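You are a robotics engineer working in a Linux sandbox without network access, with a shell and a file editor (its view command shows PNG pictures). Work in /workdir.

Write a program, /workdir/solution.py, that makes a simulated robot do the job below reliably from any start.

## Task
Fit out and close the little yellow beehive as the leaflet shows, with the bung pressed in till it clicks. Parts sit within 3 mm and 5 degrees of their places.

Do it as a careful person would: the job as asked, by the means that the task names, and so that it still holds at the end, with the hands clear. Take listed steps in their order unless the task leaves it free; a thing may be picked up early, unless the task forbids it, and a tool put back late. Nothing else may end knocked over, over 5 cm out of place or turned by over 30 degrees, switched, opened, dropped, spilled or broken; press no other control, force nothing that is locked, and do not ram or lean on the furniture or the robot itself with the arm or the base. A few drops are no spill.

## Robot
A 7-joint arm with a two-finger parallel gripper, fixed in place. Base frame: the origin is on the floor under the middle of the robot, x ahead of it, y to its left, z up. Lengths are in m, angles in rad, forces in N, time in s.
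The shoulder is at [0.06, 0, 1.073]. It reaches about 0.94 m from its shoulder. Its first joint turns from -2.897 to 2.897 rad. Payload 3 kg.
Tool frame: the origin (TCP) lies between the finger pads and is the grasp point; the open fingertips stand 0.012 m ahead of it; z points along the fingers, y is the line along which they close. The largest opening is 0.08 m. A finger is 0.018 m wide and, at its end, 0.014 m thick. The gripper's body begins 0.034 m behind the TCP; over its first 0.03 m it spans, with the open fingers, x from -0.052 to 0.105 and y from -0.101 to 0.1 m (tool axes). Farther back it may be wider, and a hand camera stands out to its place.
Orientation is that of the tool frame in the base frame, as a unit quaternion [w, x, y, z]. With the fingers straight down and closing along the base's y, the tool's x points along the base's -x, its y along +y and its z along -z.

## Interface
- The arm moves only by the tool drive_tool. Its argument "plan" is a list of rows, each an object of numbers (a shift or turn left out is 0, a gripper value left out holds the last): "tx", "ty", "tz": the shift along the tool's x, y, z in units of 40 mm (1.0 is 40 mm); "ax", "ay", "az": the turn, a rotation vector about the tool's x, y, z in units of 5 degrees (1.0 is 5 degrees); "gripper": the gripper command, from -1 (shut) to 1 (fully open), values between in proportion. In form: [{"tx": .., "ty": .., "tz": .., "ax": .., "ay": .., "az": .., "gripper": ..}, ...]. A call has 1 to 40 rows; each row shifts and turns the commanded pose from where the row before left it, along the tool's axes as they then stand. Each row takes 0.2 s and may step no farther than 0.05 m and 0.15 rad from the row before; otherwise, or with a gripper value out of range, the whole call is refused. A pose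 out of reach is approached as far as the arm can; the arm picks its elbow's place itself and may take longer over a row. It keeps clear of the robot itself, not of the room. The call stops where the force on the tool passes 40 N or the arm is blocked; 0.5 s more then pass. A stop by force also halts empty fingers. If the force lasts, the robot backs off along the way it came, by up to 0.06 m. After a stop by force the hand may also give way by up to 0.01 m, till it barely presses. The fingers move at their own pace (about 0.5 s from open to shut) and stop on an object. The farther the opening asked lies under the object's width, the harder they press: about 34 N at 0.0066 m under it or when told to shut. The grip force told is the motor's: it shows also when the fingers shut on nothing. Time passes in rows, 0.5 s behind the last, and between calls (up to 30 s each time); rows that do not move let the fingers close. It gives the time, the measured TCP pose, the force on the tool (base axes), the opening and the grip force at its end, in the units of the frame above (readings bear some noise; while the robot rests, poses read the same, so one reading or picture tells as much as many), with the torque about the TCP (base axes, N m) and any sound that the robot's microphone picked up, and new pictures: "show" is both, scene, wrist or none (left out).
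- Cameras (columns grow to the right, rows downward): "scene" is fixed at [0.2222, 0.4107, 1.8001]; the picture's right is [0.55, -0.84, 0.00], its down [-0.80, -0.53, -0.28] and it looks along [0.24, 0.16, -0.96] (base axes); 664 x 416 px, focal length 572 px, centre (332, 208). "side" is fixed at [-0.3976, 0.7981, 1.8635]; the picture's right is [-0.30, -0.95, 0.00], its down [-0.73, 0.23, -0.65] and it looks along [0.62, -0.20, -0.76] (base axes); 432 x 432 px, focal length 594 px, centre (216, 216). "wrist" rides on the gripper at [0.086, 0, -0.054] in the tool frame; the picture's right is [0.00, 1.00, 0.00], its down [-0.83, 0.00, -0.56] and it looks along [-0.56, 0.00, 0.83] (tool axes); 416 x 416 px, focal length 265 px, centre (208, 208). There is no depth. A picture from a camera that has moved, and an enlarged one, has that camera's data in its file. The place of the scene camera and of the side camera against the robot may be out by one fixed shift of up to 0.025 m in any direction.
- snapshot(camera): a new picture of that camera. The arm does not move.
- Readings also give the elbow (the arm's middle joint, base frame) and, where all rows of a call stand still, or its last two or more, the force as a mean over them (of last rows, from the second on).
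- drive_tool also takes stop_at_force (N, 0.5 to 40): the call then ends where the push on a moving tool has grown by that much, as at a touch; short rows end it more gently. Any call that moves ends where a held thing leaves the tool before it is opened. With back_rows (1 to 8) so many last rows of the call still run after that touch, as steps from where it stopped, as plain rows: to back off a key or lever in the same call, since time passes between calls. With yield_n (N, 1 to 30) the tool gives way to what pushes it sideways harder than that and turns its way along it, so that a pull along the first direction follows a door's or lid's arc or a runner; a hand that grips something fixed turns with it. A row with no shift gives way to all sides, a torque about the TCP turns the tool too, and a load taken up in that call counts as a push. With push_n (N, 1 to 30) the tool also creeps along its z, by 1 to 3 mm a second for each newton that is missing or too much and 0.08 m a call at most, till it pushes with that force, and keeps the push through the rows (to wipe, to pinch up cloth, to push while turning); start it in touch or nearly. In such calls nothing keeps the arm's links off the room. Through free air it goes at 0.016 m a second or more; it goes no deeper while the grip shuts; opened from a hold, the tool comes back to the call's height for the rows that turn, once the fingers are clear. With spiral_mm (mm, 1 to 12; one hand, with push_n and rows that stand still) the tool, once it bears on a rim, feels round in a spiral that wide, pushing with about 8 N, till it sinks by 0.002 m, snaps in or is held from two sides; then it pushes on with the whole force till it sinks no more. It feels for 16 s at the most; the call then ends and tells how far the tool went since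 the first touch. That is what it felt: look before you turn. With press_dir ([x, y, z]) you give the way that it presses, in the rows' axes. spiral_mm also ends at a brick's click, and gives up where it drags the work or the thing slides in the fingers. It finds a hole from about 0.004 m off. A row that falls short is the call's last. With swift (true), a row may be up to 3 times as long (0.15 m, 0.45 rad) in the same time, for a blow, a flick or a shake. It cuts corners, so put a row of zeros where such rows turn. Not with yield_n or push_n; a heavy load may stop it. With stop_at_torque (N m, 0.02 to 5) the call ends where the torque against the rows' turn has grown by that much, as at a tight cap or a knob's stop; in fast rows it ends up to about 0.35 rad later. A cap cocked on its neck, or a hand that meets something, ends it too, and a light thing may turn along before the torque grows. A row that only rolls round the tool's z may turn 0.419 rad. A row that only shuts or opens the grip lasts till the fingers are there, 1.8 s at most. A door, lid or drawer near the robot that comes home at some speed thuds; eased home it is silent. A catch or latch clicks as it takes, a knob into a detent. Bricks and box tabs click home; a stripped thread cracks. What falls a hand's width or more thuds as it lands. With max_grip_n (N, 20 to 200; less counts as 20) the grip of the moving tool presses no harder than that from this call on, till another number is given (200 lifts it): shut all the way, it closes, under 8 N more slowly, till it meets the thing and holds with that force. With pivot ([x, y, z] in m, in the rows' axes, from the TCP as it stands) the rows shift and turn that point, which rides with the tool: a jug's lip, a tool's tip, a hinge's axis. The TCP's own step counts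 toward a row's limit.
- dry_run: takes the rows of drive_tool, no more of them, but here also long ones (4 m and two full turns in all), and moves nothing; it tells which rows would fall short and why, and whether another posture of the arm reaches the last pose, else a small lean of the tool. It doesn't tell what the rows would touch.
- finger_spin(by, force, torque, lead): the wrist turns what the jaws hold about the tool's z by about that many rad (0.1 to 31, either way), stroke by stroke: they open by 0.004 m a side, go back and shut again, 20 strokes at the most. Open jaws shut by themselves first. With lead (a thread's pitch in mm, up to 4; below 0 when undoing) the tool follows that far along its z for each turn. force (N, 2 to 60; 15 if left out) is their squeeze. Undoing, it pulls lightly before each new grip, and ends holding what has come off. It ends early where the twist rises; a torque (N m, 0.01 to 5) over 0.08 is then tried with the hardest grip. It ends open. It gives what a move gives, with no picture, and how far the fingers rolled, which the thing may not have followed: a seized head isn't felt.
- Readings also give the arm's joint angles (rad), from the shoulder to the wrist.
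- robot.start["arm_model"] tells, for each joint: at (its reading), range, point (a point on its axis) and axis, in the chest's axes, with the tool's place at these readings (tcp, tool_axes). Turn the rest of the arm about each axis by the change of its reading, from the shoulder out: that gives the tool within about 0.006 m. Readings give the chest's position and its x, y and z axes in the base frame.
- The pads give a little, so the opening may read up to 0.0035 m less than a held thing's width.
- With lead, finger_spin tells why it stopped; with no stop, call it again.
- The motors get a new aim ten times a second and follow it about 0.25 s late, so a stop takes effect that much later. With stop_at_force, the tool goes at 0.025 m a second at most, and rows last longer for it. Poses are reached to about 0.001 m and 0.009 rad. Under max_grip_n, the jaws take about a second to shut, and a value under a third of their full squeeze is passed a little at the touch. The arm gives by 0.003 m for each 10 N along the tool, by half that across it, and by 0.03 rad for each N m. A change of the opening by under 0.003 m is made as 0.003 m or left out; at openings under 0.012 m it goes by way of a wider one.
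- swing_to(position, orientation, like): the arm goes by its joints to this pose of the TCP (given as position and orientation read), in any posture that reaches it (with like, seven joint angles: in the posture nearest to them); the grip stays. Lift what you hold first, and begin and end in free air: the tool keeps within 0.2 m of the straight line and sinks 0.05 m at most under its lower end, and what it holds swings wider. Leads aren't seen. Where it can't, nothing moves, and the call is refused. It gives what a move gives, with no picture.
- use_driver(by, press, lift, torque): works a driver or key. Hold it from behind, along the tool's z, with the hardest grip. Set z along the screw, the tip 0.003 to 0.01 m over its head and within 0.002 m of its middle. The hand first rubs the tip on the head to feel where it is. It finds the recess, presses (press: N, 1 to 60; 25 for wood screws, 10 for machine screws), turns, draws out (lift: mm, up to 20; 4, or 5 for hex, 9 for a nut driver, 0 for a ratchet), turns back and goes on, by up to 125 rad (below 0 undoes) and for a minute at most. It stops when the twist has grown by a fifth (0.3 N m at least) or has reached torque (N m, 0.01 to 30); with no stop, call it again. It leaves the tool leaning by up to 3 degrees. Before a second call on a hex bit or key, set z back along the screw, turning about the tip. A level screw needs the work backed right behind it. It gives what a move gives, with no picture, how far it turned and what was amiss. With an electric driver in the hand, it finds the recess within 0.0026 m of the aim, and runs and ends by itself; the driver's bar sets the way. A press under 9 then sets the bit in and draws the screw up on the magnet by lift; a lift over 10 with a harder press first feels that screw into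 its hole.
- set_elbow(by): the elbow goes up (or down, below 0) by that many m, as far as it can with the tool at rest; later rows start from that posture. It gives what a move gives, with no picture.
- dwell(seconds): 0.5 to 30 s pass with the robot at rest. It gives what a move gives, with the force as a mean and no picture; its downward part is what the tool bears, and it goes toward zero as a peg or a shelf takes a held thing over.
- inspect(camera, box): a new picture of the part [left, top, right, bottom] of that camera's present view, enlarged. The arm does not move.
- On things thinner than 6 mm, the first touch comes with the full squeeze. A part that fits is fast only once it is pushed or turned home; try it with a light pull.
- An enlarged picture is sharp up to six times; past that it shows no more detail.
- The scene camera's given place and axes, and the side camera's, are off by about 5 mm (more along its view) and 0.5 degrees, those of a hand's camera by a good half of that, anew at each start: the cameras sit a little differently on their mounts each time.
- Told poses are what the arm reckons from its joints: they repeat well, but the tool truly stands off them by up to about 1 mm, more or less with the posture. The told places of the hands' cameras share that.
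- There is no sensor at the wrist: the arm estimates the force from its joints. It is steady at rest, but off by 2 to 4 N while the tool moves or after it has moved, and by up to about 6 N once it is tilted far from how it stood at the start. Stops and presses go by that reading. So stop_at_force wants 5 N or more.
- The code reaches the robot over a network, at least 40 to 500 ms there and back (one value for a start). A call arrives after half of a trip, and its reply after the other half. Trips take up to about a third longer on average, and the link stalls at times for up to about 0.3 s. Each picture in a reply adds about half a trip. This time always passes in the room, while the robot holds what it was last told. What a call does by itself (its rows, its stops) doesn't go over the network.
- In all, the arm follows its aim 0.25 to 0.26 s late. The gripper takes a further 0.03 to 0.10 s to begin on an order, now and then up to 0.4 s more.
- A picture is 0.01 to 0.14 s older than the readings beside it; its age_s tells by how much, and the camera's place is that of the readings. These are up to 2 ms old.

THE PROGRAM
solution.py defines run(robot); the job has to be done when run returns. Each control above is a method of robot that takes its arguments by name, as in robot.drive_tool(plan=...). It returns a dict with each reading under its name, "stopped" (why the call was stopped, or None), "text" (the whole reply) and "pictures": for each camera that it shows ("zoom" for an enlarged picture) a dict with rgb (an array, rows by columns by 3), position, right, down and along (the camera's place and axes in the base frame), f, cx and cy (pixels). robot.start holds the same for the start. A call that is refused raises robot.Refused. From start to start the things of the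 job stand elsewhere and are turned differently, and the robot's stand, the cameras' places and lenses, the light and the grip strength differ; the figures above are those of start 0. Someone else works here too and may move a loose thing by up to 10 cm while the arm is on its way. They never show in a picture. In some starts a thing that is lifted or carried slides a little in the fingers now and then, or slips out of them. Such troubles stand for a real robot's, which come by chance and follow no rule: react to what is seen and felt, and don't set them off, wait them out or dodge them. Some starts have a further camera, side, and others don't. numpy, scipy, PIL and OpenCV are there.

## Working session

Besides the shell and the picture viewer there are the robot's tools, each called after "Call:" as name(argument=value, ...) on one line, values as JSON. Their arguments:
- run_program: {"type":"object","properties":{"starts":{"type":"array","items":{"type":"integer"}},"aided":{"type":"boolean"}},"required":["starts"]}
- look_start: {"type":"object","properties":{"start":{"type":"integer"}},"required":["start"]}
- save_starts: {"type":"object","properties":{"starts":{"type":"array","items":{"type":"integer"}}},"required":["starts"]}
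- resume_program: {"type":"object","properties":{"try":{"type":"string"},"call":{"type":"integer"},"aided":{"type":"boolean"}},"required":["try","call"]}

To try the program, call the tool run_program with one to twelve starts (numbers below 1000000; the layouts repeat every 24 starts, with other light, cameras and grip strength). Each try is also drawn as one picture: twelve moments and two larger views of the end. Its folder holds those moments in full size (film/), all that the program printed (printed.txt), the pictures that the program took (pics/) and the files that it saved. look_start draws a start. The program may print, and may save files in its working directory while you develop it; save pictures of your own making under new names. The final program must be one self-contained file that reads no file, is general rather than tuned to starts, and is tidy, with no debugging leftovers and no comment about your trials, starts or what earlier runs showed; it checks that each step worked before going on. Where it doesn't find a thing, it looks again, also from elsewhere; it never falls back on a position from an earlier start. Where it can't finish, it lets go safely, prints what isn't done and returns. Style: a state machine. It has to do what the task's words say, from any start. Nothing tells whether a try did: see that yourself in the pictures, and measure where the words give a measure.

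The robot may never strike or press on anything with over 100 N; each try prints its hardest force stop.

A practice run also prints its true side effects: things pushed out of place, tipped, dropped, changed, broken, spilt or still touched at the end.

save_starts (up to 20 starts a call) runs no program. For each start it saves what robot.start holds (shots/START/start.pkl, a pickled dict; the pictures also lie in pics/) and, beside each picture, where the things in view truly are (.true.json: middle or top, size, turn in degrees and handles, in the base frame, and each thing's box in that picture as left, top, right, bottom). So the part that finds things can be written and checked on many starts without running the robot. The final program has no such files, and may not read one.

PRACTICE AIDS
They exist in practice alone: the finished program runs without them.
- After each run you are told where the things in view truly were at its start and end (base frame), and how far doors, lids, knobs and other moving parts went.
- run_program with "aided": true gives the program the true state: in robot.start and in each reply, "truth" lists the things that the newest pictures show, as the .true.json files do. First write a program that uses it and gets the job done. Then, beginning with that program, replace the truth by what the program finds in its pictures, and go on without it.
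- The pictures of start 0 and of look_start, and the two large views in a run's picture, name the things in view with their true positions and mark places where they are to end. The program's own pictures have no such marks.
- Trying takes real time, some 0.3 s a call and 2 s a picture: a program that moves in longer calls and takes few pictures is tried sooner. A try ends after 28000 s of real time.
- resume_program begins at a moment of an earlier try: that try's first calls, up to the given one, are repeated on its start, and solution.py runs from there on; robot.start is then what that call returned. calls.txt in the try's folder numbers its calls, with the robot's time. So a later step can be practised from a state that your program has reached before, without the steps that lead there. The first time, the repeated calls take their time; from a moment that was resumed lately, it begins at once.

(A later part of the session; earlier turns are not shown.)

```bash
cd /workdir; cat src/30_vision*
```

```text
# ----------------------------------------------------------------------------
# Seeing: colour finds a thing roughly, its edges give the exact pose
# ----------------------------------------------------------------------------

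# For each colour, the mix of red, green and blue in which it stands out from the table.
COLOURS = {"yellow": (0, 1, -1), "pale": (0, 0.6, 0), "tan": (0, 1, 0), "white": (0, 0, 0.5),
           "blue": (-1, 0, 0.8), "red": (1, -1.4, 0)}

# How freely a fit may shift and turn a thing (standard deviations).
MM_DEG = np.array([MM] * 3 + [DEG] * 3)
ON_TABLE = MM_DEG * [5, 5, 0.5, 0.1, 0.1, 5]
ANYWHERE = MM_DEG * [30, 30, 30, 1, 1, 5]
BENEATH = MM_DEG * [5, 5, 1.5, 0.15, 0.15, 3]
IN_FINGERS = MM_DEG * [0.4, 0.3, 0.8, 0.7, 0.4, 0.3]

GAMMA = 2.2     # a blurred edge keeps its place only in linear light


def sample(image, pixels):
    pixels = (pixels - 0.5).astype(np.float32)
    return cv2.remap(image, pixels[..., 0], pixels[..., 1], cv2.INTER_LINEAR, borderMode=cv2.BORDER_REPLICATE)


class View:
    """One picture with its camera. `cover` lists (pose, boxes) of what is known to block the view."""

    def __init__(self, picture, mount=np.eye(4), cover=()):
        axes = np.array([picture["right"], picture["down"], picture["along"]], float).T
        self.told = pose(Rotation.from_matrix(axes).as_matrix(), picture["position"])
        self.camera = self.told @ mount
        self.f = picture["f"]
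        self.centre = np.array([picture["cx"], picture["cy"]])
        self.light = cv2.GaussianBlur(np.asarray(picture["rgb"], np.float32) ** GAMMA, (0, 0), 0.8)
        self.image = self.light ** (1 / GAMMA)
        self.size = np.array(self.image.shape[1::-1])
        self.cover = list(cover)
        gx, gy = (cv2.Sobel(self.image, cv2.CV_32F, *order) / 8 for order in ((1, 0), (0, 1)))
        xx, yy, xy = (gx * gx).sum(2), (gy * gy).sum(2), (gx * gy).sum(2)
        slope = np.sqrt(xx + yy)
        self.grain = 1.0 + 1.5 * np.percentile(slope, 40)
        crest = slope > 0.75 * cv2.dilate(slope, np.ones((3, 3)))
        strength = crest * slope ** 2 / (slope ** 2 + (2 * self.grain) ** 2)
        self.edges = np.dstack([xx - yy, 2 * xy]) * (strength / (slope ** 2 + 1e-6))[..., None]

    @property
    def eye(self):
        return self.camera[:3, 3]

    def project(self, points):
        local = apply(inverse(self.camera), points)
        return self.centre + self.f * local[..., :2] / np.maximum(local[..., 2:], 1e-3)

    def shows(self, points, others=()):
        """Which points lie in the picture with nothing known before them."""
        pixels = self.project(points)
        seen = ((pixels > 4) & (pixels < self.size - 4)).all(1)
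        for T, boxes in [*self.cover, *others]:
            if seen.any():
                back = inverse(T)
                seen[seen] = ~hidden(apply(back, points[seen]), apply(back, self.eye), boxes)
        return seen


class Outline:
    """The edges of a shape at a pose as one view should show them."""

    def __init__(self, shape, T, view, others=()):
        points = apply(T, shape.points)
        pixels = view.project(points)
        directions = shape.tangents @ T[:3, :3].T
        along = (view.project(points + MM * directions) - pixels) / MM
        scale = view.f / np.linalg.norm(points - view.eye, axis=1)
        length = np.linalg.norm(along, axis=1)
        keep = view.shows(points, [(T, shape.boxes), *others]) & (length > 0.1 * scale)
        self.solid = T, shape.boxes
        on_top = (shape.faces @ T[2, :3]).max(1) > 0.55
        self.view, self.on_top, self.directions = view, on_top[keep], directions[keep]
        self.points, self.pixels, self.scale = points[keep], pixels[keep], scale[keep]
        self.tangents = along[keep] / length[keep, None]
        self.normals = self.tangents[:, ::-1] * [-1, 1]
        self.share_seen = keep[on_top].mean()

    def telling(self):
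        """How much the top edges would move in the picture if the shape stood higher (0 to 1)."""
        moved = ((self.view.project(self.points + [0, 0, MM]) - self.pixels) * self.normals).sum(1) / (MM * self.scale)
        return self.share_seen * np.abs(moved[self.on_top]).mean() if self.on_top.any() else 0.0

    def measure(self, reach):
        """How far (pixels) the picture's edge lies from each point, within `reach` (m), and its weight."""
        width = np.clip(reach * self.scale, 2.0, 30.0)[:, None]
        steps = np.arange(-np.ceil(width.max()) - 1.5, np.ceil(width.max()) + 1.6, 0.5)
        line = self.pixels[:, None] + steps[None, :, None] * self.normals[:, None]
        profile = sum(sample(self.view.light, line + k * self.tangents[:, None]) for k in (-2, 0, 2)) / 3
        slope, contrast = (np.linalg.norm(p[:, 4:] - p[:, :-4], axis=2) / 2 for p in (profile, profile ** (1 / GAMMA)))
        before, here, after = slope[:, :-2], slope[:, 1:-1], slope[:, 2:]
        contrast, steps = contrast[:, 1:-1], steps[3:-3]
        peaks = (here > before) & (here >= after) & (np.abs(steps) <= width) & (contrast > self.view.grain)
        merit = peaks * np.sqrt(contrast) * np.exp(-(steps / width) ** 2)
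        best = np.arange(len(merit)), merit.argmax(1)
        curve = np.minimum(before[best] - 2 * here[best] + after[best], -1e-6)
        miss = steps[best[1]] + np.clip(0.25 * (before[best] - after[best]) / curve, -0.25, 0.25)
        return miss, peaks[best] * np.minimum(contrast[best] / (4 * self.view.grain), 1)

    def equations(self, reach, axes):
        """Weighted linear equations for a small motion of the points in the frame `axes`."""
        miss, weight = self.measure(reach)
        doubt = np.maximum(0.25 * reach * self.scale, 0.5)
        weight = np.sqrt(weight / (1 + (miss / doubt) ** 2) ** 2) / doubt * 0.25
        local = apply(inverse(self.view.camera), self.points)
        inward = -(self.normals * local[:, :2]).sum(1) / local[:, 2]
        pull = np.c_[self.normals, inward] * (self.view.f / local[:, 2:]) @ self.view.camera[:3, :3].T
        pull = pull @ axes[:3, :3]
        return np.c_[pull, np.cross(apply(inverse(axes), self.points), pull)] * weight[:, None], miss * weight

    def hits(self, within):
        """How clearly (0 to 1) the picture shows an edge this close to each point."""
        miss, weight = self.measure(1.3 * within)
        return (np.abs(miss) < np.maximum(within * self.scale, 0.9)) * np.minimum(2 * weight, 1)

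    def outermost(self):
        """Which points stand against the background."""
        back, rays = inverse(self.solid[0]), self.points - self.view.eye
        aside = np.cross(self.directions, rays)
        aside *= 0.7 * MM / np.linalg.norm(aside, axis=1, keepdims=True)
        left, right = (hidden(apply(back, self.view.eye + 3 * (rays + s * aside)), apply(back, self.view.eye), self.solid[1])
                       for s in (-1, 1))
        return ~(left & right)


def middle_axes(shape, T):
    return upright(apply(T, shape.middle), yaw_of(T))


def fit(shape, T, views, spread, reach=2 * MM, axes=None, others=()):
    """Pull the shape's edges onto the pictures'; `spread` says how freely it moves in `axes`."""
    axes = middle_axes(shape, T) if axes is None else axes
    start, change = T, np.zeros(6)
    for width in np.maximum(reach * np.array([1, 1, 0.7, 0.5, 0.35, 0.25, 0.25]), 0.5 * MM):
        normal, pull = np.diag(1 / spread ** 2), -change / spread ** 2
        for view in views:
            outline = Outline(shape, T, view, others)
            if len(outline.points):
                rows, miss = outline.equations(width, axes)
                normal, pull = normal + rows.T @ rows, pull + rows.T @ miss
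        change = change + np.linalg.solve(normal, pull)
        T = nudged(start, axes, change)
    return T


def support(shape, T, views, others=(), within=0.6 * MM):
    """The share of the shape's top edges that the views show where they should be."""
    outlines = [Outline(shape, T, view, others) for view in views]
    shown = sum(o.share_seen * o.hits(within)[o.on_top].mean() for o in outlines if o.on_top.sum() >= 12)
    return float(shown / max(sum(o.share_seen for o in outlines), 0.15))


def support_aloft(shape, T, views, others=(), within=0.4 * MM):
    """The same for a part in the air, of which all edges count, and most those against the background."""
    outlines = [o for o in (Outline(shape, T, view, others) for view in views) if len(o.points)]
    trust = [np.where(o.outermost(), 1, 0.4) for o in outlines]
    return float(sum(t @ o.hits(within) for t, o in zip(trust, outlines)) / max(sum(t.sum() for t in trust), 20))


def scan(shape, T, view, spans, axes=None, others=(), keep=3):
    """The best few poses on a grid round T; `spans` gives (half range, step) for each of six motions, or None."""
    axes = middle_axes(shape, T) if axes is None else axes
    outline = Outline(shape, T, view, others)
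    if len(outline.points) < 12:
        return []
    pick = np.unique(np.linspace(0, len(outline.points) - 1, 160).astype(int))
    ranges = [np.arange(-round(s[0] / s[1]), round(s[0] / s[1]) + 1) * s[1] if s else np.zeros(1) for s in spans]
    coarse = max(s[1] for s in spans[:3] if s) * np.median(outline.scale)
    edges = cv2.GaussianBlur(view.edges, (0, 0), max(0.45 * coarse, 0.7))
    shifts = np.array(list(itertools.product(*ranges[:3])))
    turns = np.array(list(itertools.product(*ranges[3:])))
    ends = [apply(inverse(axes), outline.points[pick] + k * outline.directions[pick]) for k in (0, MM)]
    scores = []
    for angles in turns:
        points, ahead = (apply(axes @ turn(*angles), end) for end in ends)
        along = view.project(ahead) - view.project(points)
        double = 2 * np.arctan2(along[:, 1], along[:, 0])
        pixels = view.project(points[None] + (shifts @ axes[:3, :3].T)[:, None])
        found = sample(edges, pixels) * ((pixels > 0) & (pixels < view.size)).all(2, keepdims=True)
        agree = -(found[..., 0] * np.cos(double) + found[..., 1] * np.sin(double))
        scores.append(np.maximum(agree, 0) @ np.where(outline.on_top[pick], 1.0, 0.5))
    scores = np.array(scores).reshape([len(r) for r in ranges[3:] + ranges[:3]])
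    peaks = np.argwhere(scores == ndimage.maximum_filter(scores, 3, mode="nearest"))
    peaks = peaks[np.argsort(-scores[tuple(peaks.T)])[:keep]]
    return [nudged(T, axes, np.array([r[i] for r, i in zip(ranges, np.roll(peak, 3))])) for peak in peaks]


def track(shape, T, views, spans, spread=ON_TABLE, axes=None, others=()):
    """The best pose near T, and its support: by a scan, then by a finer one round the best of that."""
    view = max(views, key=lambda v: Outline(shape, T, v, others).share_seen * np.sqrt(v.f))
    best = T, 0.0
    for keep in (3, 2):
        reach = max(s[1] for s in spans[:3] if s)
        for guess in scan(shape, best[0], view, spans, axes, others, keep):
            P = fit(shape, guess, views, spread, reach, axes, others)
            best = max(best, (P, support(shape, P, views, others)), key=lambda r: r[1])
        if not 0.3 < best[1] < 0.9:
            break
        spans = [s and (1.5 * s[1], s[1] / 2) for s in spans]
    return best


def track_held(shape, T, views, tool, others):
    """The pose of a part in the fingers near T, and its support.

    It has most likely stayed, or slid straight down, at the most till its top is at the fingertips.
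    """
    axes, best, merit = plumb(tool), (T, 0.0), -1.0
    depth = np.clip((shape.corners(T)[:, 2].max() - lowest(tool, fingers(0))) / MM, 10, 22)
    for down, ranges in ((0, None), (depth / 2 - 5, (0, 0, depth / 2 + 5, 0, 0, 0)), (0, (9, 0, 9, 0, 12, 0))):
        middle = nudged(T, axes, [0, 0, down * MM, 0, 0, 0])
        for guess in [P for view in views for P in scan(shape, middle, view, spans_for(shape, ranges, MM), axes, others)
                      ] if ranges else [T]:
            P = fit(shape, guess, views, IN_FINGERS, 1.2 * MM, axes, others)
            backing = support_aloft(shape, P, views, others)
            doubt = 0.05 * np.linalg.norm(offset(P @ inverse(T) @ axes, axes) / MM_DEG / [1.5, 1.5, 6, 3, 1.5, 3])
            if backing - doubt > merit:
                best, merit = (P, backing), backing - doubt
        if merit > 0.85:
            break
    return best


def spans_for(shape, ranges, step=2 * MM):
    """Search spans from six half ranges in mm and degrees; turns are stepped to suit the shape's size."""
    steps = [step] * 3 + [1.3 * step / shape.radius] * 3
    spans = [(half, size) if half else None for half, size in zip(MM_DEG * ranges, steps)]
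    return spans if shape.symmetry <= 2 else spans[:5] + [None]


def face_masks(outline, yaw, cell, half):
    """Weights for the means over a face and over a band round it."""
    grid = np.arange(-half, half + 1) * cell / MM
    x = grid[:, None] * np.cos(yaw) + grid[None] * np.sin(yaw)
    y = grid[None] * np.cos(yaw) - grid[:, None] * np.sin(yaw)
    if np.isscalar(outline):
        depth = np.hypot(x, y) - outline
    else:
        depth = np.min([np.max([x0 - x, x - x1, y0 - y, y - y1], axis=0) for x0, x1, y0, y1 in outline], axis=0)
    inside = np.clip(0.5 - depth * MM / cell, 0, 1)
    band = (depth > 2) & (depth < 11)
    return np.float32(inside / inside.sum()), np.float32(band / band.sum())


def spot(shape, view, floor, middle, radius, others=(), keep=4):
    """Likely upright poses of the shape on the level `floor` within `radius` of `middle`, with scores."""
    colour, height, outline = shape.face
    cell = (3.5 if shape.radius > 0.08 else 2.5) * MM
    half = int(np.ceil((shape.radius + 12 * MM) / cell))
    count = fft.next_fast_len(2 * (int(radius / cell) + half), real=True)
    line = (np.arange(count) - count // 2) * cell
    x, y = np.meshgrid(middle[0] + line, middle[1] + line, indexing="ij")
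    points = np.dstack([x, y, np.full_like(x, floor + height * MM)])
    coarse = points[1::3, 1::3]
    seen = view.shows(coarse.reshape(-1, 3), others).reshape(coarse.shape[:2])
    seen = cv2.resize(np.float32(seen), (count, count), interpolation=cv2.INTER_NEAREST) > 0
    if not seen.any():
        return []
    tone = sample(np.maximum(view.image @ np.float32(COLOURS[colour]), 0), view.project(points))
    tone = (tone - np.median(tone[seen])) * seen
    plain, squared = fft.rfft2(tone), fft.rfft2(tone ** 2)
    yaws = [0.0] if np.isscalar(outline) else np.arange(0, np.pi, min(10 * DEG, 8 * MM / shape.radius))
    best, best_yaw = np.full(x.shape, -np.inf), np.zeros(x.shape)
    for yaw in yaws:
        inside, band = (fft.rfft2(mask, x.shape).conj() for mask in face_masks(outline, yaw, cell, half))
        a, b, power = (fft.irfft2(s, x.shape) for s in (plain * inside, plain * band, squared * (inside + band) / 2))
        score = (a - b) / 2 / np.sqrt(np.maximum(power - (a + b) ** 2 / 4, 0) + 8 ** 2)
        best_yaw[score > best] = yaw
        best = np.maximum(best, score)
    best, best_yaw = (np.roll(image, (half, half), (0, 1)) for image in (best, best_yaw))
    best[np.hypot(x - middle[0], y - middle[1]) > radius] = 0
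    peaks = np.argwhere((best == ndimage.maximum_filter(best, 11)) & (best > 0.25))
    peaks = peaks[np.argsort(-best[tuple(peaks.T)])[:keep]]
    return [(upright((x[i, j], y[i, j], floor), best_yaw[i, j]), float(best[i, j])) for i, j in peaks]


def spot_leaflet(views, hive):
    """The pose behind the hive where a leaning sheet's outline best parts white from its ground, or None."""
    half_width, _, height = LEAFLET.high
    rim = np.array([(x * half_width, 0, 0, 0, 0, -1) for x in np.linspace(-1, 1, 15)]
                   + [(s * half_width, 0, z * height, s, 0, 0) for s in (-1, 1) for z in np.linspace(0.05, 0.95, 12)])
    places = apply(hive, list(itertools.product(np.arange(-0.2, 0.2, 0.005), np.arange(0.07, 0.35, 0.005), [0])))
    best, best_pose = 12.0, None
    for yaw in np.arange(-16, 17, 2) * DEG:
        R, score = turn(z=yaw_of(hive) + yaw) @ LEAFLET_LEAN, 0
        for view in views:
            tone = view.image @ np.float32([-0.6, 0, 1])
            inner, outer = (view.project(places[:, None] + apply(R, rim[:, :3] + s * 6 * MM * rim[:, 3:]))
                            for s in (-1, 1))
            shown = ((inner > 0) & (inner < view.size) & (outer > 0) & (outer < view.size)).all(2)
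            score = score + (shown * np.clip((sample(tone, inner) - sample(tone, outer)) / 25, -1, 1)).sum(1)
        if score.max() > best:
            best, best_pose = score.max(), shift(*places[score.argmax()]) @ R
    return best_pose


def spot_hive(view, floors, middle, radius):
    """The hive's pose and its support, on a table of unknown height."""
    guesses = [guess for floor in floors for guess in spot(HIVE, view, floor, middle, radius, keep=1)]
    if not guesses:
        return None, 0.0
    T = max(guesses, key=lambda guess: guess[1])[0]
    spans = spans_for(HIVE, (15, 15, 15, 0, 0, 5), 3 * MM)
    return max((track(HIVE, T @ turn(z=flip), [view], spans, ANYWHERE) for flip in (0, np.pi)), key=lambda r: r[1])


def calibrate(sightings):
    """The hive's pose and the hand camera's true seat from (view, hive pose) pairs taken from several sides."""
    rim = shift(z=HIVE.high[2])
    first = upright(apply(sightings[0][1], rim[:3, 3]), yaw_of(sightings[0][1]))
    spread = np.r_[MM_DEG * [20, 20, 20, 0.05, 0.05, 5], MM_DEG * [2.5, 2.5, 2.5, 0.3, 0.3, 0.3]]
    noise = MM_DEG * [0.3, 0.3, 0.4, 0.1, 0.1, 0.05]

    def unpack(x):
        return nudged(first, first, (x * spread)[:6]), nudged(np.eye(4), np.eye(4), (x * spread)[6:])

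    def misses(x):
        top, mount = unpack(x)
        return np.concatenate([x] + [offset(view.told @ mount @ inverse(view.camera) @ T @ rim, top) / noise
                                     for view, T in sightings])

    top, mount = unpack(least_squares(misses, np.zeros(12), loss="soft_l1", f_scale=2).x)
    return top @ inverse(rim), mount
```

```bash
cd /workdir; cat src/35_lost* src/40_arm*
```

```text
# ----------------------------------------------------------------------------
# A lost part: it lies where the pictures have changed, in any posture
# ----------------------------------------------------------------------------

TUMBLED = MM_DEG * [10, 10, 10, 15, 15, 15]
QUARTER_TURNS = Rotation.create_group("O").as_matrix()


class Backdrop:
    """How far away the known things are in each pixel of a view."""

    def __init__(self, view, solids):
        self.view = view
        pixels = np.indices(view.size[::-1])[::-1].transpose(1, 2, 0) + 0.5
        rays = np.dstack([(pixels - view.centre) / view.f, np.ones(pixels.shape[:2])]) @ view.camera[:3, :3].T
        self.rays = rays / np.linalg.norm(rays, axis=2, keepdims=True)
        self.depth = np.float32(np.minimum([cast(view.eye, row, [*solids, *view.cover]) for row in self.rays], 3))

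    def locate(self, points):
        """The points' pixels, and whether they lie in the picture with nothing known before them."""
        pixels = self.view.project(points)
        inside = ((pixels > 2) & (pixels < self.view.size - 2)).all(-1)
        return pixels, inside & (sample(self.depth, pixels) > np.linalg.norm(points - self.view.eye, axis=-1) - 6 * MM)


class Traces(Backdrop):
    """Two views from one place as evidence, pixel by pixel, for (up to 1) or against (below 0) the lost part."""

    def __init__(self, before, after, solids, former):
        super().__init__(after, solids)
        old, new = sample(before.image, before.project(after.eye + self.rays * self.depth[..., None])), after.image
        near = np.ones((3, 3), np.uint8)
        change = np.linalg.norm(new - np.clip(new, cv2.erode(old, near), cv2.dilate(old, near)), axis=2)
        changed = 1 - np.exp(-(change / (5 + 2 * np.percentile(change, 70))) ** 2)
        dimming = (new * old).sum(2) / ((old * old).sum(2) + 1)
        shadow = (dimming < 1) * np.exp(-(np.linalg.norm(new - dimming[..., None] * old, axis=2) / 9) ** 2)
        was_there = cast(after.eye, self.rays, [former]) < self.depth
        evidence = np.where(was_there, 0.25 * (1 - changed), changed * (1.4 - 0.9 * shadow) - 0.4)
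        self.evidence = cv2.GaussianBlur(np.float32(evidence), (0, 0), 1.2)

    def at(self, points):
        pixels, seen = self.locate(points)
        return seen * sample(self.evidence, pixels)


class Marks(Backdrop):
    """The edges in a close view that no known thing accounts for, sorted by the way they run."""

    WAYS, SHARPNESS = 12, (9.0, 6.0, 4.0, 2.5, 1.6)

    def __init__(self, view, bench):
        super().__init__(view, bench.solids(exact=True))
        known = np.zeros(view.size[::-1], np.uint8)
        for thing in bench.things:
            if thing.pose is not None and thing is not bench.leaflet:
                outline = Outline(thing.shape, thing.pose, view, bench.around(thing, exact=True))
                half = outline.tangents * outline.scale[:, None] * 2 * MM
                cv2.polylines(known, np.int32(np.stack([outline.pixels - half, outline.pixels + half], 1)), False, 1, 2)
        marked = (np.linalg.norm(view.edges, axis=2) > 0.35) & (known == 0)
        way = np.arctan2(view.edges[..., 1], view.edges[..., 0]) / 2 + np.pi / 2
        gaps = [cv2.distanceTransform(np.uint8(~marked | (np.abs(wrap(way - k * np.pi / self.WAYS, np.pi)) > 13 * DEG)),
                                      cv2.DIST_L2, 3) for k in range(self.WAYS)]
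        hits = [[np.exp(-(np.minimum(gap, 99) / width) ** 2) for gap in gaps] for width in self.SHARPNESS]
        self.evidence = np.float16([[hit - cv2.blur(hit, (70, 70)) - 0.1 for hit in level] for level in hits])

    def at(self, points, directions, level):
        """How much better than by chance a mark runs in each direction at each point."""
        pixels, seen = self.locate(points)
        along = self.view.project(points + MM * directions) - pixels
        way = np.round(np.arctan2(along[..., 1], along[..., 0]) * self.WAYS / np.pi).astype(int) % self.WAYS
        column, row = np.moveaxis(np.clip(pixels, 0, self.view.size - 1).astype(int), -1, 0)
        return seen * self.evidence[level, way, row, column]


class Hunt:
    """The search for the pose in which a shape covers the traces, rests on what is known and fits the marks.

    Poses are handled in batches: rotations, and the places of the shape's middle.
    """

    CELL, SPAN = 2 * MM, 0.6

    def __init__(self, shape, traces, bench, expected):
        self.shape, self.traces, self.bench = shape, traces, bench
        self.random = np.random.default_rng(0)
        points, areas = shape.skin()
        self.points = np.vstack([points, shape.hull.reshape(-1, 3)]) - shape.middle
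        self.areas = np.vstack([areas, 0 * shape.hull.reshape(-1, 3)]) * 4 / np.linalg.norm(areas, axis=1).sum()
        self.some_edges = self.random.permutation(len(shape.points))[:130]
        self.corner = bench.table.pose[:2, 3] - self.SPAN
        line = np.arange(self.CELL / 2, 2 * self.SPAN, self.CELL)
        sky = np.dstack([*np.meshgrid(self.corner[0] + line, self.corner[1] + line), np.full((len(line),) * 2, 3.0)])
        solids = [solid for solid in bench.solids(exact=True) if solid[1] is not LEAFLET.hull]
        ground = np.float32([3 - cast(row, np.array([0, 0, -1.0]), solids) for row in sky])
        self.low, self.high = (morph(ground, np.ones((3, 3))) for morph in (cv2.erode, cv2.dilate))
        spots = np.array([spot for spot in sky[::4, ::4].reshape(-1, 3) if bench.on_table(spot[None], -0.1)])
        self.places = np.array([spots * [1, 1, 0] + [0, 0, bench.floor + z] for z in np.arange(0.005, 0.16, 0.01)])
        self.expected = expected + [max((raised(T, -fall) for fall in np.arange(0, 0.2, 3 * MM)), key=self.rate)
                                    for T in expected]
        self.seats = expected

    def merit(self, rotations, middles):
        points = self.points @ rotations.transpose(0, 2, 1) + middles[:, None]
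        areas = self.areas @ rotations.transpose(0, 2, 1)
        covered = 0
        for traces in self.traces:
            rays = traces.view.eye - points
            facing = np.maximum((areas * rays).sum(2), 0) / np.linalg.norm(rays, axis=2)
            covered = covered + (facing * traces.at(points)).sum(1) / len(self.traces)
        cells = (points[..., :2] - self.corner) / self.CELL
        sunk = np.clip((sample(self.low, cells) - points[..., 2] - 2 * MM) / (8 * MM), 0, 1).mean(1)
        afloat = np.maximum((points[..., 2] - sample(self.high, cells)).min(1) - 5 * MM, 0)
        buried = np.maximum(self.bench.floor - 3 * MM - points[..., 2].min(1), 0)
        return covered - 2 * sunk - afloat / 0.05 - buried / 0.02

    def likeness(self, rotations, middles, marks, level):
        """How well the edges that face each view lie on its marks."""
        shape, turned = self.shape, rotations.transpose(0, 2, 1)
        points = (shape.points[self.some_edges] - shape.middle) @ turned + middles[:, None]
        directions, total = shape.tangents[self.some_edges] @ turned, 0
        for mark in marks:
            rays = (mark.view.eye - points) @ rotations
            facing = (rays[:, :, None] * shape.faces[self.some_edges]).sum(3).max(2) > 0
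            total = total + (facing * mark.at(points, directions, level)).mean(1) / len(marks)
        return total

    def batch(self, poses):
        return np.array(poses)[:, :3, :3], np.array([apply(T, self.shape.middle) for T in poses])

    def rate(self, T):
        return self.merit(*self.batch([T]))[0]

    def evolve(self, rotations, middles, reach, marks=()):
        """The best pose and its score after some rounds of keeping the best ones and shaking them less and less."""
        for count in range(10):
            scores = self.merit(rotations, middles)
            if marks:
                scores = 0.3 * scores + 2 * self.likeness(rotations, middles, marks, count // 2)
            best = np.repeat(np.argsort(-scores)[:len(middles) // 12], 12)
            shakes = self.random.normal(size=(len(best), 6)) * reach * 0.75 ** count
            shakes[::12] = 0
            middles = middles[best] + shakes[:, :3] * (0.1 * self.shape.radius + 2 * MM)
            rotations = Rotation.from_rotvec(shakes[:, 3:] * 15 * DEG).as_matrix() @ rotations[best]
        return pose(rotations[0], middles[0]) @ shift(*-self.shape.middle), scores.max()

    def round_about(self, T, reach, count, marks=()):
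        """The same, starting from poses scattered round T."""
        shakes = self.random.normal(size=(count, 6)) * reach * self.random.random((count, 1))
        return self.evolve(Rotation.from_rotvec(shakes[:, 3:] * 20 * DEG).as_matrix() @ T[:3, :3],
                           apply(T, self.shape.middle) + shakes[:, :3] * (0.2 * self.shape.radius + 4 * MM), reach / 2, marks)

    def turned(self, T):
        """The shape in all its quarter turns about its middle at T."""
        return self.distinct([T @ pose(R, self.shape.middle - R @ self.shape.middle) for R in QUARTER_TURNS])

    def distinct(self, poses):
        kept = []
        for T in poses:
            if all(strayed(self.shape, nearest_turn(self.shape.alike(T), P), P) > 0.2 * self.shape.radius for P in kept):
                kept.append(T)
        return kept

    def rule_out(self, point):
        self.expected = [T for T in self.expected if np.linalg.norm(apply(T, self.shape.middle) - point) > self.shape.radius]
        for traces in self.traces:
            radius = self.shape.radius * traces.view.f / np.linalg.norm(point - traces.view.eye)
            cv2.circle(traces.evidence, traces.view.project(point).astype(int).tolist(), int(radius), -0.4, -1)

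    def guesses(self, count=3600):
        """Likely poses at the likeliest place, the best first."""
        chance = np.prod([np.maximum(traces.at(self.places), -0.01) + 0.011 for traces in self.traces], axis=0).ravel()
        found = [self.round_about(T, 1, 240) for T in self.expected]
        for level in (False, True):
            rotations = Rotation.from_quat(self.random.normal(size=(count, 4)) * ([0, 0, 1, 1] if level else 1)).as_matrix()
            found.append(self.evolve(rotations @ QUARTER_TURNS[self.random.integers(24, size=count)],
                                     self.random.choice(self.places.reshape(-1, 3), count, p=chance / chance.sum()), 1.3))
        found += [self.round_about(T, 1, 120) for T in self.turned(max(found, key=second)[0])]
        poses = self.distinct([T for T, _ in sorted(found, key=second, reverse=True)])[:8] + self.expected
        middles = self.batch(poses)[1]
        return [T for T, middle in zip(poses, middles) if np.linalg.norm(middle - middles[0]) < self.shape.radius + 0.02]

    def squared(self, T):
        """The pose turned about the shape's middle till a side of it is level."""
        up = T[2, :3] * (np.abs(T[2, :3]) == np.abs(T[2, :3]).max())
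        return nudged(T, shift(*apply(T, self.shape.middle)), [0, 0, 0, *np.cross(T[:3, :3] @ unit(up), (0, 0, 1))])

    def doubt(self, T):
        """What speaks against a pose whatever the pictures show."""
        if any(strayed(self.shape, nearest_turn(self.shape.alike(T), P), P) < 6 * MM for P in self.seats):
            return -0.15
        overlap = -Obstacles(self.bench.solids(exact=True)).clearance(T, self.shape.hull)
        return np.clip(overlap / (10 * MM) - 0.15, 0, 0.4) + 0.1 * (lean_of(T) > 110 * DEG)

    def settle(self, guesses, views):
        """The pose near the guesses that close views bear out best, with its support."""
        shape, others = self.shape, self.bench.around(exact=True)
        marks = [Marks(view, self.bench) for view in views]
        found = [self.round_about(T, 1, 360, marks) for T in guesses + self.turned(guesses[0])]
        found += [self.round_about(T, 0.7, 240, marks) for T in self.turned(max(found, key=second)[0])]
        poses = self.distinct([T for T, _ in sorted(found, key=second, reverse=True)])[:6]
        results = []
        for T, spread in [(T, TUMBLED) for T in poses] + [(self.squared(T), ANYWHERE) for T in poses + guesses]:
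            T = fit(shape, fit(shape, T, views, spread, 3 * MM, others=others), views, spread, 1.5 * MM, others=others)
            backing = support_aloft(shape, T, views, others, 0.7 * MM)
            likeness = self.likeness(*self.batch([T]), marks, -1)[0]
            results.append((backing + likeness + 0.3 * self.rate(T) - self.doubt(T), T, backing))
            dbg('   cand', results[-1][0], backing, likeness, self.rate(T), self.doubt(T), np.round(apply(T, shape.middle), 3), round(lean_of(T) / DEG))
        return max(results, key=first)[1:]
# ----------------------------------------------------------------------------
# The arm: what it can reach, how it moves and how it takes pictures
# ----------------------------------------------------------------------------

HAND = boxes_mm((-30, 30, -102, 102, -130, -34), (-52, -30, -21, 21, -85, -40), (30, 80, -7, 7, -112, -66),
                (75, 112, -14, 14, -85, -45), (-60, 60, -60, 60, -290, -130))
FINGER_TIP, FINGER_HALF_WIDTH, WIDE_OPEN = 12 * MM, 9 * MM, 80 * MM
ROW_KEYS = ("tx", "ty", "tz", "ax", "ay", "az")
ROW_UNITS = np.array([40 * MM] * 3 + [5 * DEG] * 3)
TOUCH = 6.5     # N: a push that counts as contact


@lru_cache
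def fingers(opening):
    half = opening / 2 / MM
    return boxes_mm(*[span for s in (-1, 1) for span in ((-9, 9, s * half, s * (half + 14), -10, 12),
                                                         (-11, 11, s * half, s * (half + 27), -34, -10))])


def hand_pose(position, heading, tilt):
    """Fingers down, the camera on the side `heading`, the fingertips swung that way by `tilt`."""
    return upright(position, heading) @ turn(x=np.pi) @ turn(y=tilt)


def backed(tool, by):
    """The tool's pose drawn upward between the planes of its finger pads."""
    return shift(*-by * plumb(tool)[:3, 2]) @ tool


def divided(A, B, length, angle):
    """Even steps from A to B, of at most that length and angle."""
    way = offset(B, A)
    count = int(max(np.linalg.norm(way[:3]) / length, np.linalg.norm(way[3:]) / angle)) + 1
    return [between(A, B, k / count) for k in range(1, count + 1)]


def eased(count):
    """Shares of a way for so many rows, slow at both ends."""
    return 0.5 - 0.5 * np.cos(np.pi * np.arange(1, count + 1) / count)


class Reach:
    """The arm's geometry with the elbow held high."""

    def __init__(self, start):
        model = start["arm_model"]
        points = np.array(model["point"])
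        self.shoulder = start["chest position"] + points[1] @ start["chest axes"]
        self.upper_arm, self.forearm = (np.linalg.norm(points[a] - points[b]) for a, b in ((3, 1), (4, 3)))
        self.wrist_back = (model["tcp"] - points[5]) @ model["axis"][6]
        self.wrist_side = np.linalg.norm(np.cross(model["tcp"] - points[5], model["axis"][6]))
        self.ranges = np.array(model["range"])
        self.links = list(zip(points, np.array(model["axis"]), model["at"]))
        self.chest = pose(np.transpose(start["chest axes"]), start["chest position"])
        self.flange = pose(np.transpose(model["tool_axes"]), model["tcp"])

    def tool_at(self, joints):
        T = self.chest
        for (point, axis, zero), angle in zip(self.links, joints):
            T = T @ shift(*point) @ turn(*axis * (angle - zero)) @ shift(*-point)
        return T @ self.flange

    def posture(self, T):
        """Wrist, elbow and the last joint's angle for a pose of the tool."""
        flange, elbow = apply(T, (0, 0, -self.wrist_back)), self.shoulder
        for _ in range(3):
            inward = unit((elbow - flange) @ T[:3, :2])
            wrist = flange + self.wrist_side * T[:3, :2] @ inward
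            span = np.linalg.norm(wrist - self.shoulder)
            along = (wrist - self.shoulder) / span
            out = (span ** 2 + self.upper_arm ** 2 - self.forearm ** 2) / (2 * span)
            up = np.sqrt(max(self.upper_arm ** 2 - out ** 2, 0)) * unit([0, 0, 1] - along[2] * along)
            elbow = self.shoulder + out * along + up
        middle = self.ranges[6].mean()
        return wrist, elbow, middle + wrap(-np.arctan2(inward[1], inward[0]) - middle)

    def core(self, T):
        """Points inside the wrist and the forearm, which are about 0.05 m thicker than these."""
        wrist, elbow, _ = self.posture(T)
        bulge = 0.085 * unit(np.cross(T[:3, 2], elbow - wrist))
        line = np.linspace(wrist, elbow, 13)
        return np.vstack([line, line[:5] + bulge])

    def spare(self, T):
        """How much farther the arm could stretch and fold (m), its last joint turn and its wrist straighten (rad)."""
        wrist, elbow, spin = self.posture(T)
        out = unit((T[:3, 3] - self.shoulder) * [1, 1, 0])
        stretch = self.upper_arm + self.forearm - 6 * MM - np.linalg.norm(wrist - self.shoulder)
        bend = np.arctan2((wrist - elbow) @ out, (elbow - wrist)[2]) - np.arctan2(T[:3, 2] @ out, -T[2, 2])
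        turn_left = min(spin - self.ranges[6, 0], self.ranges[6, 1] - spin)
        return stretch, (wrist - self.shoulder) @ out - 0.21, turn_left, bend

    def bearing(self, point):
        return np.arctan2(*(point - self.shoulder)[1::-1])

    def drawn_in(self, T, margin=5 * MM):
        """The pose, shifted level toward the robot, or away from it, as far as the arm needs to get there."""
        inward = unit((self.shoulder - T[:3, 3]) * [1, 1, 0])
        for _ in range(3):
            stretch, fold = self.spare(T)[:2]
            T = shift(*inward * (max(margin - stretch, 0) - max(margin - fold, 0))) @ T
        return T

    def crossing(self, A, B, step=0.025):
        """Poses from A to B, turning the way round that the last joint allows."""
        normal = np.cross(A[:3, 2], B[:3, 2])
        swing = normal * np.arctan2(np.linalg.norm(normal), A[:3, 2] @ B[:3, 2]) / max(np.linalg.norm(normal), 1e-9)
        untwisted = pose(turn(*swing)[:3, :3] @ A[:3, :3], B[:3, 3])
        short, ways = yaw_of(inverse(untwisted) @ B), []
        for twist in (short, short - 2 * np.pi * np.sign(short)):
            count = np.linalg.norm((B - A)[:3, 3]) / step + (abs(twist) + np.linalg.norm(swing)) / 0.09
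            ways.append([self.drawn_in(between(A, untwisted, share) @ turn(z=share * twist), 0)
                         for share in eased(int(count) + 2)])
        return max(ways, key=lambda way: min(0.02, *(self.spare(T)[2] for T in way)))


class Slipped(Exception):
    """The held part has left the fingers."""


class Blocked(Exception):
    """A move through what should be free air has met something."""


class Arm:
    """The robot with its last readings. `aim` is the commanded pose, `tool` the measured one."""

    def __init__(self, robot):
        self.robot = robot
        self.reach = Reach(robot.start)
        self.load = None        # the width of what the fingers hold
        self.heard = ""
        self.note(robot.start)
        self.aim = self.tool
        self.lens = View(robot.start["pictures"]["wrist"])
        self.lens_place = inverse(self.tool) @ self.lens.told
        self.mount = np.eye(4)  # how the hand camera truly sits against its told place

    def note(self, reply):
        w, x, y, z = reply["orientation"]
        self.tool = pose(Rotation.from_quat([x, y, z, w]).as_matrix(), reply["position"])
        self.width, self.elbow = reply["width"], np.array(reply["elbow"])
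        self.force, self.joints = np.array(reply["force"]), np.array(reply["joint angles"])
        self.heard += str(reply.get("heard", ""))
        if self.load and (self.width < 0.5 * self.load or "left the tool" in str(reply.get("stopped"))):
            self.load = None
            self.aim = self.tool
            raise Slipped

    def drive(self, poses, **options):
        """Run through the poses, one row each; False if the move was cut short."""
        poses = [T for A, B in zip([self.aim] + poses, poses) for T in divided(A, B, 0.048, 0.145)]
        for begin in range(0, len(poses), 40):
            chunk = poses[begin:begin + 40]
            rows = [dict(zip(ROW_KEYS, map(float, offset(B, A) / ROW_UNITS)))
                    for A, B in zip([self.aim] + chunk, chunk)]
            reply = self.robot.drive_tool(plan=rows, **options)
            self.note(reply)
            if "out of reach" in reply["text"] and np.abs(offset(chunk[-1], self.tool) / MM_DEG).max() > 3:
                self.aim = self.tool
                return False
            if reply["stopped"]:
                nearest = min(chunk, key=lambda T: np.linalg.norm(offset(T, self.tool) / ROW_UNITS))
                self.aim = pose(nearest[:3, :3], self.tool[:3, 3])
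                return False
            self.aim = chunk[-1]
        return True

    def fly(self, poses):
        if not self.drive(poses):
            raise Blocked

    def move(self, target, step=0.02):
        way = offset(target, self.aim)
        count = int(np.linalg.norm(way[:3]) / step + np.linalg.norm(way[3:]) / 0.08) + 1
        if np.abs(way).max() > 1e-4:
            self.fly([between(self.aim, target, share) for share in eased(count)])

    def rise(self, by, step=0.02):
        if by > 0:
            self.move(self.reach.drawn_in(raised(self.aim, by), 0), step)

    def cross(self, target):
        self.unwind()
        self.fly(self.reach.crossing(self.aim, target))
        self.lift_elbow()

    def lift_elbow(self):
        if self.elbow[2] < self.reach.posture(self.tool)[1][2] - 0.025:
            self.note(self.robot.set_elbow(by=0.3))

    def unwind(self):
        """If the wrist has turned over, or a joint stands at its end, go up and bring it back joint by joint."""
        reach = self.reach
        if abs(self.joints[4]) < 100 * DEG and np.abs(self.joints[:, None] - reach.ranges).min() > 0.04:
            return
        above = raised(self.aim, max(reach.shoulder[2] - self.aim[2, 3], 0))
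        self.drive([reach.drawn_in(T) for T in divided(self.aim, above, 0.012, 1)])
        shoulder = self.joints[1] - 2.5 * max(reach.shoulder[2] - self.aim[2, 3], 0)
        for goal in ({1: shoulder}, {5: 0.6}, {4: 0, 5: 0.8, 6: reach.ranges[6].mean()}):
            joints = np.array([goal.get(k, angle) for k, angle in enumerate(self.joints)])
            way = [reach.tool_at(self.joints + share * (joints - self.joints)) for share in eased(36)]
            self.drive([raised(T, max(way[0][2, 3] - T[2, 3], 0)) for T in way])
        dbg('UNWOUND!', self.joints, self.tool[:3, 3], self.tool[:3, 2])
        self.lift_elbow()

    def feel(self, target, step=2 * MM, force=TOUCH):
        """Go in short rows until something is touched; False if something was."""
        return self.drive(divided(self.aim, target, step, 0.03), stop_at_force=force)

    def settle(self, target):
        """Come down onto the target in small steps, each taking out half of the arm's lag; False at a touch."""
        heights = np.array([6, 4.5, 3, 1.5, 0, 0, 0, 0, 0]) * MM
        if not self.feel(backed(target, heights[0]), 3 * MM):
            return False
        for height, lower in zip(heights, heights[1:]):
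            miss = (backed(target, height) - self.tool)[:3, 3]
            if height == 0 and np.linalg.norm(miss * [1, 1, 0.5]) < 0.35 * MM:
                break
            if not self.feel(backed(shift(*0.5 * miss) @ self.aim, lower - height), 4 * MM):
                return False
        return True

    def open(self, opening):
        self.load = None
        self.note(self.robot.drive_tool(plan=[{"gripper": float(2 * opening / WIDE_OPEN - 1)}]))

    def shut(self):
        self.note(self.robot.drive_tool(plan=[{"gripper": -1.0}, {}]))

    def scene(self):
        return View(self.robot.snapshot(camera="scene")["pictures"]["scene"])

    def camera_at(self, tool):
        return tool @ self.lens_place @ self.mount

    def look(self, points=None):
        """A view through the hand camera, enlarged to these points if any are given."""
        cover = [(self.tool, fingers(self.width + 2 * MM) + [[-1.5 * MM], [1.5 * MM]] * np.array([1, 0, 1]))]
        if points is not None:
            self.lens.camera = self.camera_at(self.tool)
            pixels = np.clip(self.lens.project(points), 0, self.lens.size)
            side = np.clip(np.ptp(pixels, axis=0).max(), self.lens.size[0] / 5, self.lens.size[0])
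            corner = np.clip((pixels.min(0) + pixels.max(0) - side) / 2, 0, self.lens.size - side)
            if side < 0.95 * self.lens.size[0]:
                reply = self.robot.inspect(camera="wrist", box=[float(v) for v in (*corner, *corner + side)])
                return View(reply["pictures"]["zoom"], self.mount, cover)
        return View(self.robot.snapshot(camera="wrist")["pictures"]["wrist"], self.mount, cover)

    def view_pose(self, point, heading, tilt, distance):
        """The tool's pose that has the point at this distance, in the picture's middle above the fingers."""
        T = hand_pose((0, 0, 0), heading, tilt)
        ahead = apply(self.camera_at(T), distance * unit(np.array([0, -0.2, 1])))
        return self.reach.drawn_in(shift(*point - ahead) @ T)
```

```bash
cd /workdir; cat src/50_bench*
```

```text
# ----------------------------------------------------------------------------
# The bench: where the things are, and which poses of the arm keep clear of them
# ----------------------------------------------------------------------------

HEADROOM = 0.15     # the empty fingers travel at least this high over the table
LIFT = 0.11         # the hand has to be able to rise this far from where it takes or leaves a part


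@dataclass(eq=False)
class Thing:
    name: str
    shape: Shape
    holder: "Thing" = None      # what it stands on or hangs in
    place: np.ndarray = None    # its pose there; None if that isn't known, or if the hand has it

    @property
    def pose(self):
        ground = self.holder.pose if self.holder else np.eye(4)
        return None if ground is None or self.place is None else ground @ self.place

    @pose.setter
    def pose(self, T):
        self.place = inverse(self.holder.pose) @ T if self.holder else T

    @property
    def root(self):
        """The thing on the table that carries it, or itself."""
        return self.holder.root if self.holder and self.holder.holder else self


class Bench:
    def __init__(self, arm):
        self.arm = arm
        self.table = table = Thing("table", TABLE)  # its origin is where the hive first stood
        self.extent = None                          # the outline of the table's part that the kit took up
        self.hive = Thing("hive body", HIVE, table)
        self.leaflet = Thing("leaflet", LEAFLET, table)
        self.rack = Thing("frame holder", rack_shape(RACK_X), table)
        self.stand = Thing("excluder holder", FULL_STAND, table)
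        self.excluder = Thing("queen excluder", EXCLUDER, self.stand, shift(z=5 * MM))
        self.frames = [Thing(f"comb frame {k}", FRAME, self.rack, shift(x * MM, 0, 15 * MM))
                       for k, x in enumerate(RACK_X, 1)]
        self.feeder = Thing("feeder", FEEDER, table)
        self.block = Thing("entrance block", BLOCK, table)
        self.board = Thing("crown board", BOARD, table)
        self.bung = Thing("bung", BUNG, table)
        self.roof = Thing("roof", ROOF, table)
        self.holders = [self.rack, self.stand]
        self.loose = [self.rack, self.roof, self.board, self.stand, self.feeder, self.block, self.bung]
        self.things = [self.hive, self.leaflet, self.excluder, *self.frames, *self.loose]

    @property
    def floor(self):
        return self.table.pose[2, 3]

    def around(self, thing=None, exact=False, apart=False):
        """(pose, boxes) of all other known things; with `apart`, of none that the thing carries."""
        apart = apart or thing in self.holders      # these holders' shapes have what they hold
        return [(other.pose, other.shape.boxes if exact and other is self.hive else other.shape.hull)
                for other in self.things
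                if other.pose is not None and other is not thing and not (apart and other.root is thing)]

    def topmost(self, thing):
        """What tells best, seen from above, where this thing is."""
        return next((cover for cover in (self.board, self.rack) if cover.holder is thing), thing)

    def lodge(self, part, holder, place):
        """Note that a part has come to rest somewhere or, with no place, has left."""
        part.holder, part.place = holder, place
        self.rack.shape = rack_shape([x for frame, x in zip(self.frames, RACK_X) if frame.holder is self.rack])
        self.stand.shape = FULL_STAND if self.excluder.holder is self.stand else EMPTY_STAND

    def note_extent(self):
        corners = np.vstack([thing.shape.corners(thing.place) for thing in [self.hive, *self.loose]
                             if thing.place is not None])
        self.extent = ConvexHull(corners[:, :2]).equations

    def on_table(self, points, margin):
        """Whether all the points lie this far within the outline in which the table is known to be."""
        return (apply(inverse(self.table.pose), points)[:, :2] @ self.extent[:, :2].T + self.extent[:, 2]).max() < -margin

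    # Finding

    def find(self, thing, views, middle, radius, hidden_by=()):
        """Look for an upright thing within `radius` of `middle`; what it rests on is taken to have moved with it.

        A thing seen for the first time has its x pointing away from the hive, which puts the nearest frame first.
        """
        shape, was, root = thing.shape, thing.pose, thing.root
        others = [*self.around(root, apart=True), *hidden_by]
        spans = spans_for(shape, (18, 18, 0, 0, 0, 45) if shape is FEEDER else (10, 10, 0, 0, 0, 10))
        best, best_pose = (0.35 if shape is FEEDER else 0.56), None
        for view in views:
            for guess, score in spot(shape, view, self.floor if root is thing else was[2, 3], middle, radius, others, 3):
                if score > best:
                    outward = turn(z=np.arctan2(*(guess - self.table.pose)[1::-1, 3]))
                    guess = nearest_turn([guess, guess @ turn(z=np.pi)], outward if was is None else was)
                    T, backing = track(shape, guess, [view], spans, others=others)
                    if score * backing > best and Obstacles(others).clearance(T, shape.hull) > -6 * MM:
                        best, best_pose = score * backing, T
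        dbg('find', thing.name, best_pose is not None, best)
        if best_pose is not None:
            root.pose = best_pose if was is None else nearest_turn(shape.alike(best_pose), was) @ inverse(was) @ root.pose
        return best_pose is not None

    def follow(self, thing, view, ranges=(10, 10, 0, 0, 0, 5), spread=ON_TABLE, axes=None, hidden_by=(), step=2 * MM):
        """Measure a thing's pose near where it was last seen; False if it isn't there.

        What it rests on is taken to have moved with it, unless that is one of the holders.
        """
        others = [*self.around(thing, exact=True), *hidden_by]
        T, backing = track(thing.shape, thing.pose, [view], spans_for(thing.shape, ranges, step), spread, axes, others)
        dbg('follow', thing.name, backing, np.round(offset(T, thing.pose) / MM_DEG, 1), 'seen', Outline(thing.shape, T, view, others).share_seen)
        if backing > 0.55:
            moved = thing if thing.holder in self.holders else thing.root
            moved.pose = T @ inverse(thing.pose) @ moved.pose
        return backing > 0.55

    def adjust(self, thing, view, hidden_by):
        """Better the pose of a thing whose top is covered, by whatever edges of it the view shows."""
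        others = [*self.around(thing, exact=True), *hidden_by]
        if len(Outline(thing.shape, thing.pose, view, others).points) > 60:
            T = fit(thing.shape, thing.pose, [view], BENEATH, 4 * MM, others=others)
            dbg('adjust', thing.name, support_aloft(thing.shape, T, [view], others, 0.6 * MM), np.round(offset(T, thing.pose) / MM_DEG, 1))
            if support_aloft(thing.shape, T, [view], others, 0.6 * MM) > 0.7:
                thing.root.pose = T @ inverse(thing.pose) @ thing.root.pose

    def review(self, view, point):
        """Note any of the things round a point that the view shows in another place; True if there is one."""
        moved = False
        for root in [self.hive, *self.loose]:
            thing = self.topmost(root)
            was = thing.pose
            if was is None or root.holder is not self.table or lean_of(was) > 5 * DEG:
                continue
            if np.linalg.norm((was[:3, 3] - point)[:2]) < 0.3:
                others = self.around(root, apart=True)
                T = fit(thing.shape, was, [view], ON_TABLE, 4 * MM, others=others)
                if support(thing.shape, T, [view], others) < 0.45 and self.find(thing, [view], was[:3, 3], 0.13):
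                    moved |= strayed(thing.shape, was, thing.pose) > 5 * MM
                    dbg('REVIEW', thing.name, strayed(thing.shape, was, thing.pose))
        return moved

    # Keeping clear

    def solids(self, thing=None, exact=False):
        return self.around(thing, exact) + [(self.table.pose, TABLE.hull)]

    def obstacles(self, thing=None):
        return Obstacles(self.solids(thing))

    def strain(self, tool, opening, obstacles, lift=0.0):
        """What speaks against a pose of the hand: 0 if nothing does, infinite if it can't be taken."""
        def costs():
            yield shortfall(-tool[2, 2], -0.1, 0.65)
            yield shortfall(obstacles.clearance(tool, HAND), 1.5 * MM, 12 * MM)
            yield shortfall(obstacles.clearance(tool, fingers(opening)), 0.2 * MM, 3 * MM)
            stretch, fold, spin, bend = np.min([self.arm.reach.spare(raised(tool, z)) for z in {0, lift}], axis=0)
            yield shortfall(stretch, 0, 0.035) + shortfall(fold, 0, 0.07)
            yield shortfall(spin, 0.1, 0.5) + 2 * shortfall(bend, -0.45, 0.25)
            yield shortfall(obstacles.distance(self.arm.reach.core(tool)), 0.055, 0.11)

        total = 0.0
        for cost in costs():
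            total += cost
            if np.isinf(total):
                break
        return total

    def travel(self, *stops, load=None):
        """Go up, across by way of the stops and down to the last of them.

        `load` is (pose in the tool's frame, boxes) of a held part, which goes slowly and no higher than it has to
        in order to clear everything even if it slides down in the fingers.
        """
        arm, obstacles = self.arm, self.obstacles()
        arm.unwind()
        bodies = [(np.eye(4), np.vstack([HAND, fingers(arm.width)]), 0)] + ([(*load, 9 * MM)] if load else [])
        margin, step = (12 * MM, 9 * MM) if load else (20 * MM, 25 * MM)
        level = min(arm.aim[2, 3], stops[-1][2, 3]) if load else self.floor + HEADROOM + FINGER_TIP
        way = [raised(arm.aim, level - arm.aim[2, 3])]
        for stop in stops:
            way += arm.reach.crossing(way[-1], raised(stop, level - stop[2, 3]), step)

        def least_rise(tool):
            for rise in np.arange(0, 0.3, 6 * MM):
                there = arm.reach.drawn_in(raised(tool, rise), 0)
                if (all(obstacles.clearance(raised(there @ T, -sag), boxes) > margin for T, boxes, sag in bodies)
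                        and obstacles.distance(arm.reach.core(there)) > 0.07):
                    return rise
            return rise

        rises = ndimage.maximum_filter1d([least_rise(tool) for tool in way], 3)
        rises[[0, -1]] = np.maximum(rises[[0, -1]], [arm.aim[2, 3] - level, stops[-1][2, 3] - level])
        rises = np.minimum(np.maximum.accumulate(rises), np.maximum.accumulate(rises[::-1])[::-1])
        rows = np.arange(len(way))
        rises = (rises - step * np.abs(rows[:, None] - rows)).max(1)
        way = [arm.reach.drawn_in(raised(tool, rise), 0) for tool, rise in zip(way, rises)]
        dbg('travel', len(way), np.round((level + rises[[0, len(way) // 2, -1]] - self.floor) / MM))
        arm.move(way[0], step)
        arm.fly(way[1:])
        arm.lift_elbow()
        arm.move(stops[-1], step)

    def viewpoints(self, shape, T, others, far):
        """Poses of the tool from which a shape at T is seen well, the best first and each from another side."""
        arm, obstacles, options = self.arm, self.obstacles(), []
        for swing in np.arange(-180, 180, 30) * DEG:
            poses = []
            for tilt in np.array([-10, 5, 20]) * DEG:
                tool = arm.view_pose(apply(T, shape.middle), yaw_of(arm.aim) + swing, tilt, far)
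                tool = arm.reach.drawn_in(raised(tool, max(self.floor + HEADROOM + 0.02 - tool[2, 3], 0)))
                arm.lens.camera = arm.camera_at(tool)
                outline = Outline(shape, T, arm.lens, [*others, (tool, fingers(WIDE_OPEN))])
                spin = abs(arm.reach.posture(tool)[2] - arm.reach.posture(arm.aim)[2])
                poses.append((0.1 * (spin + self.strain(tool, WIDE_OPEN, obstacles))
                              - outline.share_seen - 2 * outline.telling(), tool))
            options.append(min(poses, key=lambda option: option[0]))
        chosen = []
        for cost, tool in sorted(options, key=lambda option: option[0]):
            if np.isfinite(cost) and all(abs(wrap(yaw_of(tool) - yaw_of(other))) > 80 * DEG for other in chosen):
                chosen.append(tool)
        return chosen


def shortfall(value, least, ample):
    """A cost that grows from 0 at an ample value to 3 at the least one, and is infinite below that."""
    return 3 * max((ample - value) / (ample - least), 0) ** 2 if value >= least else np.inf
```

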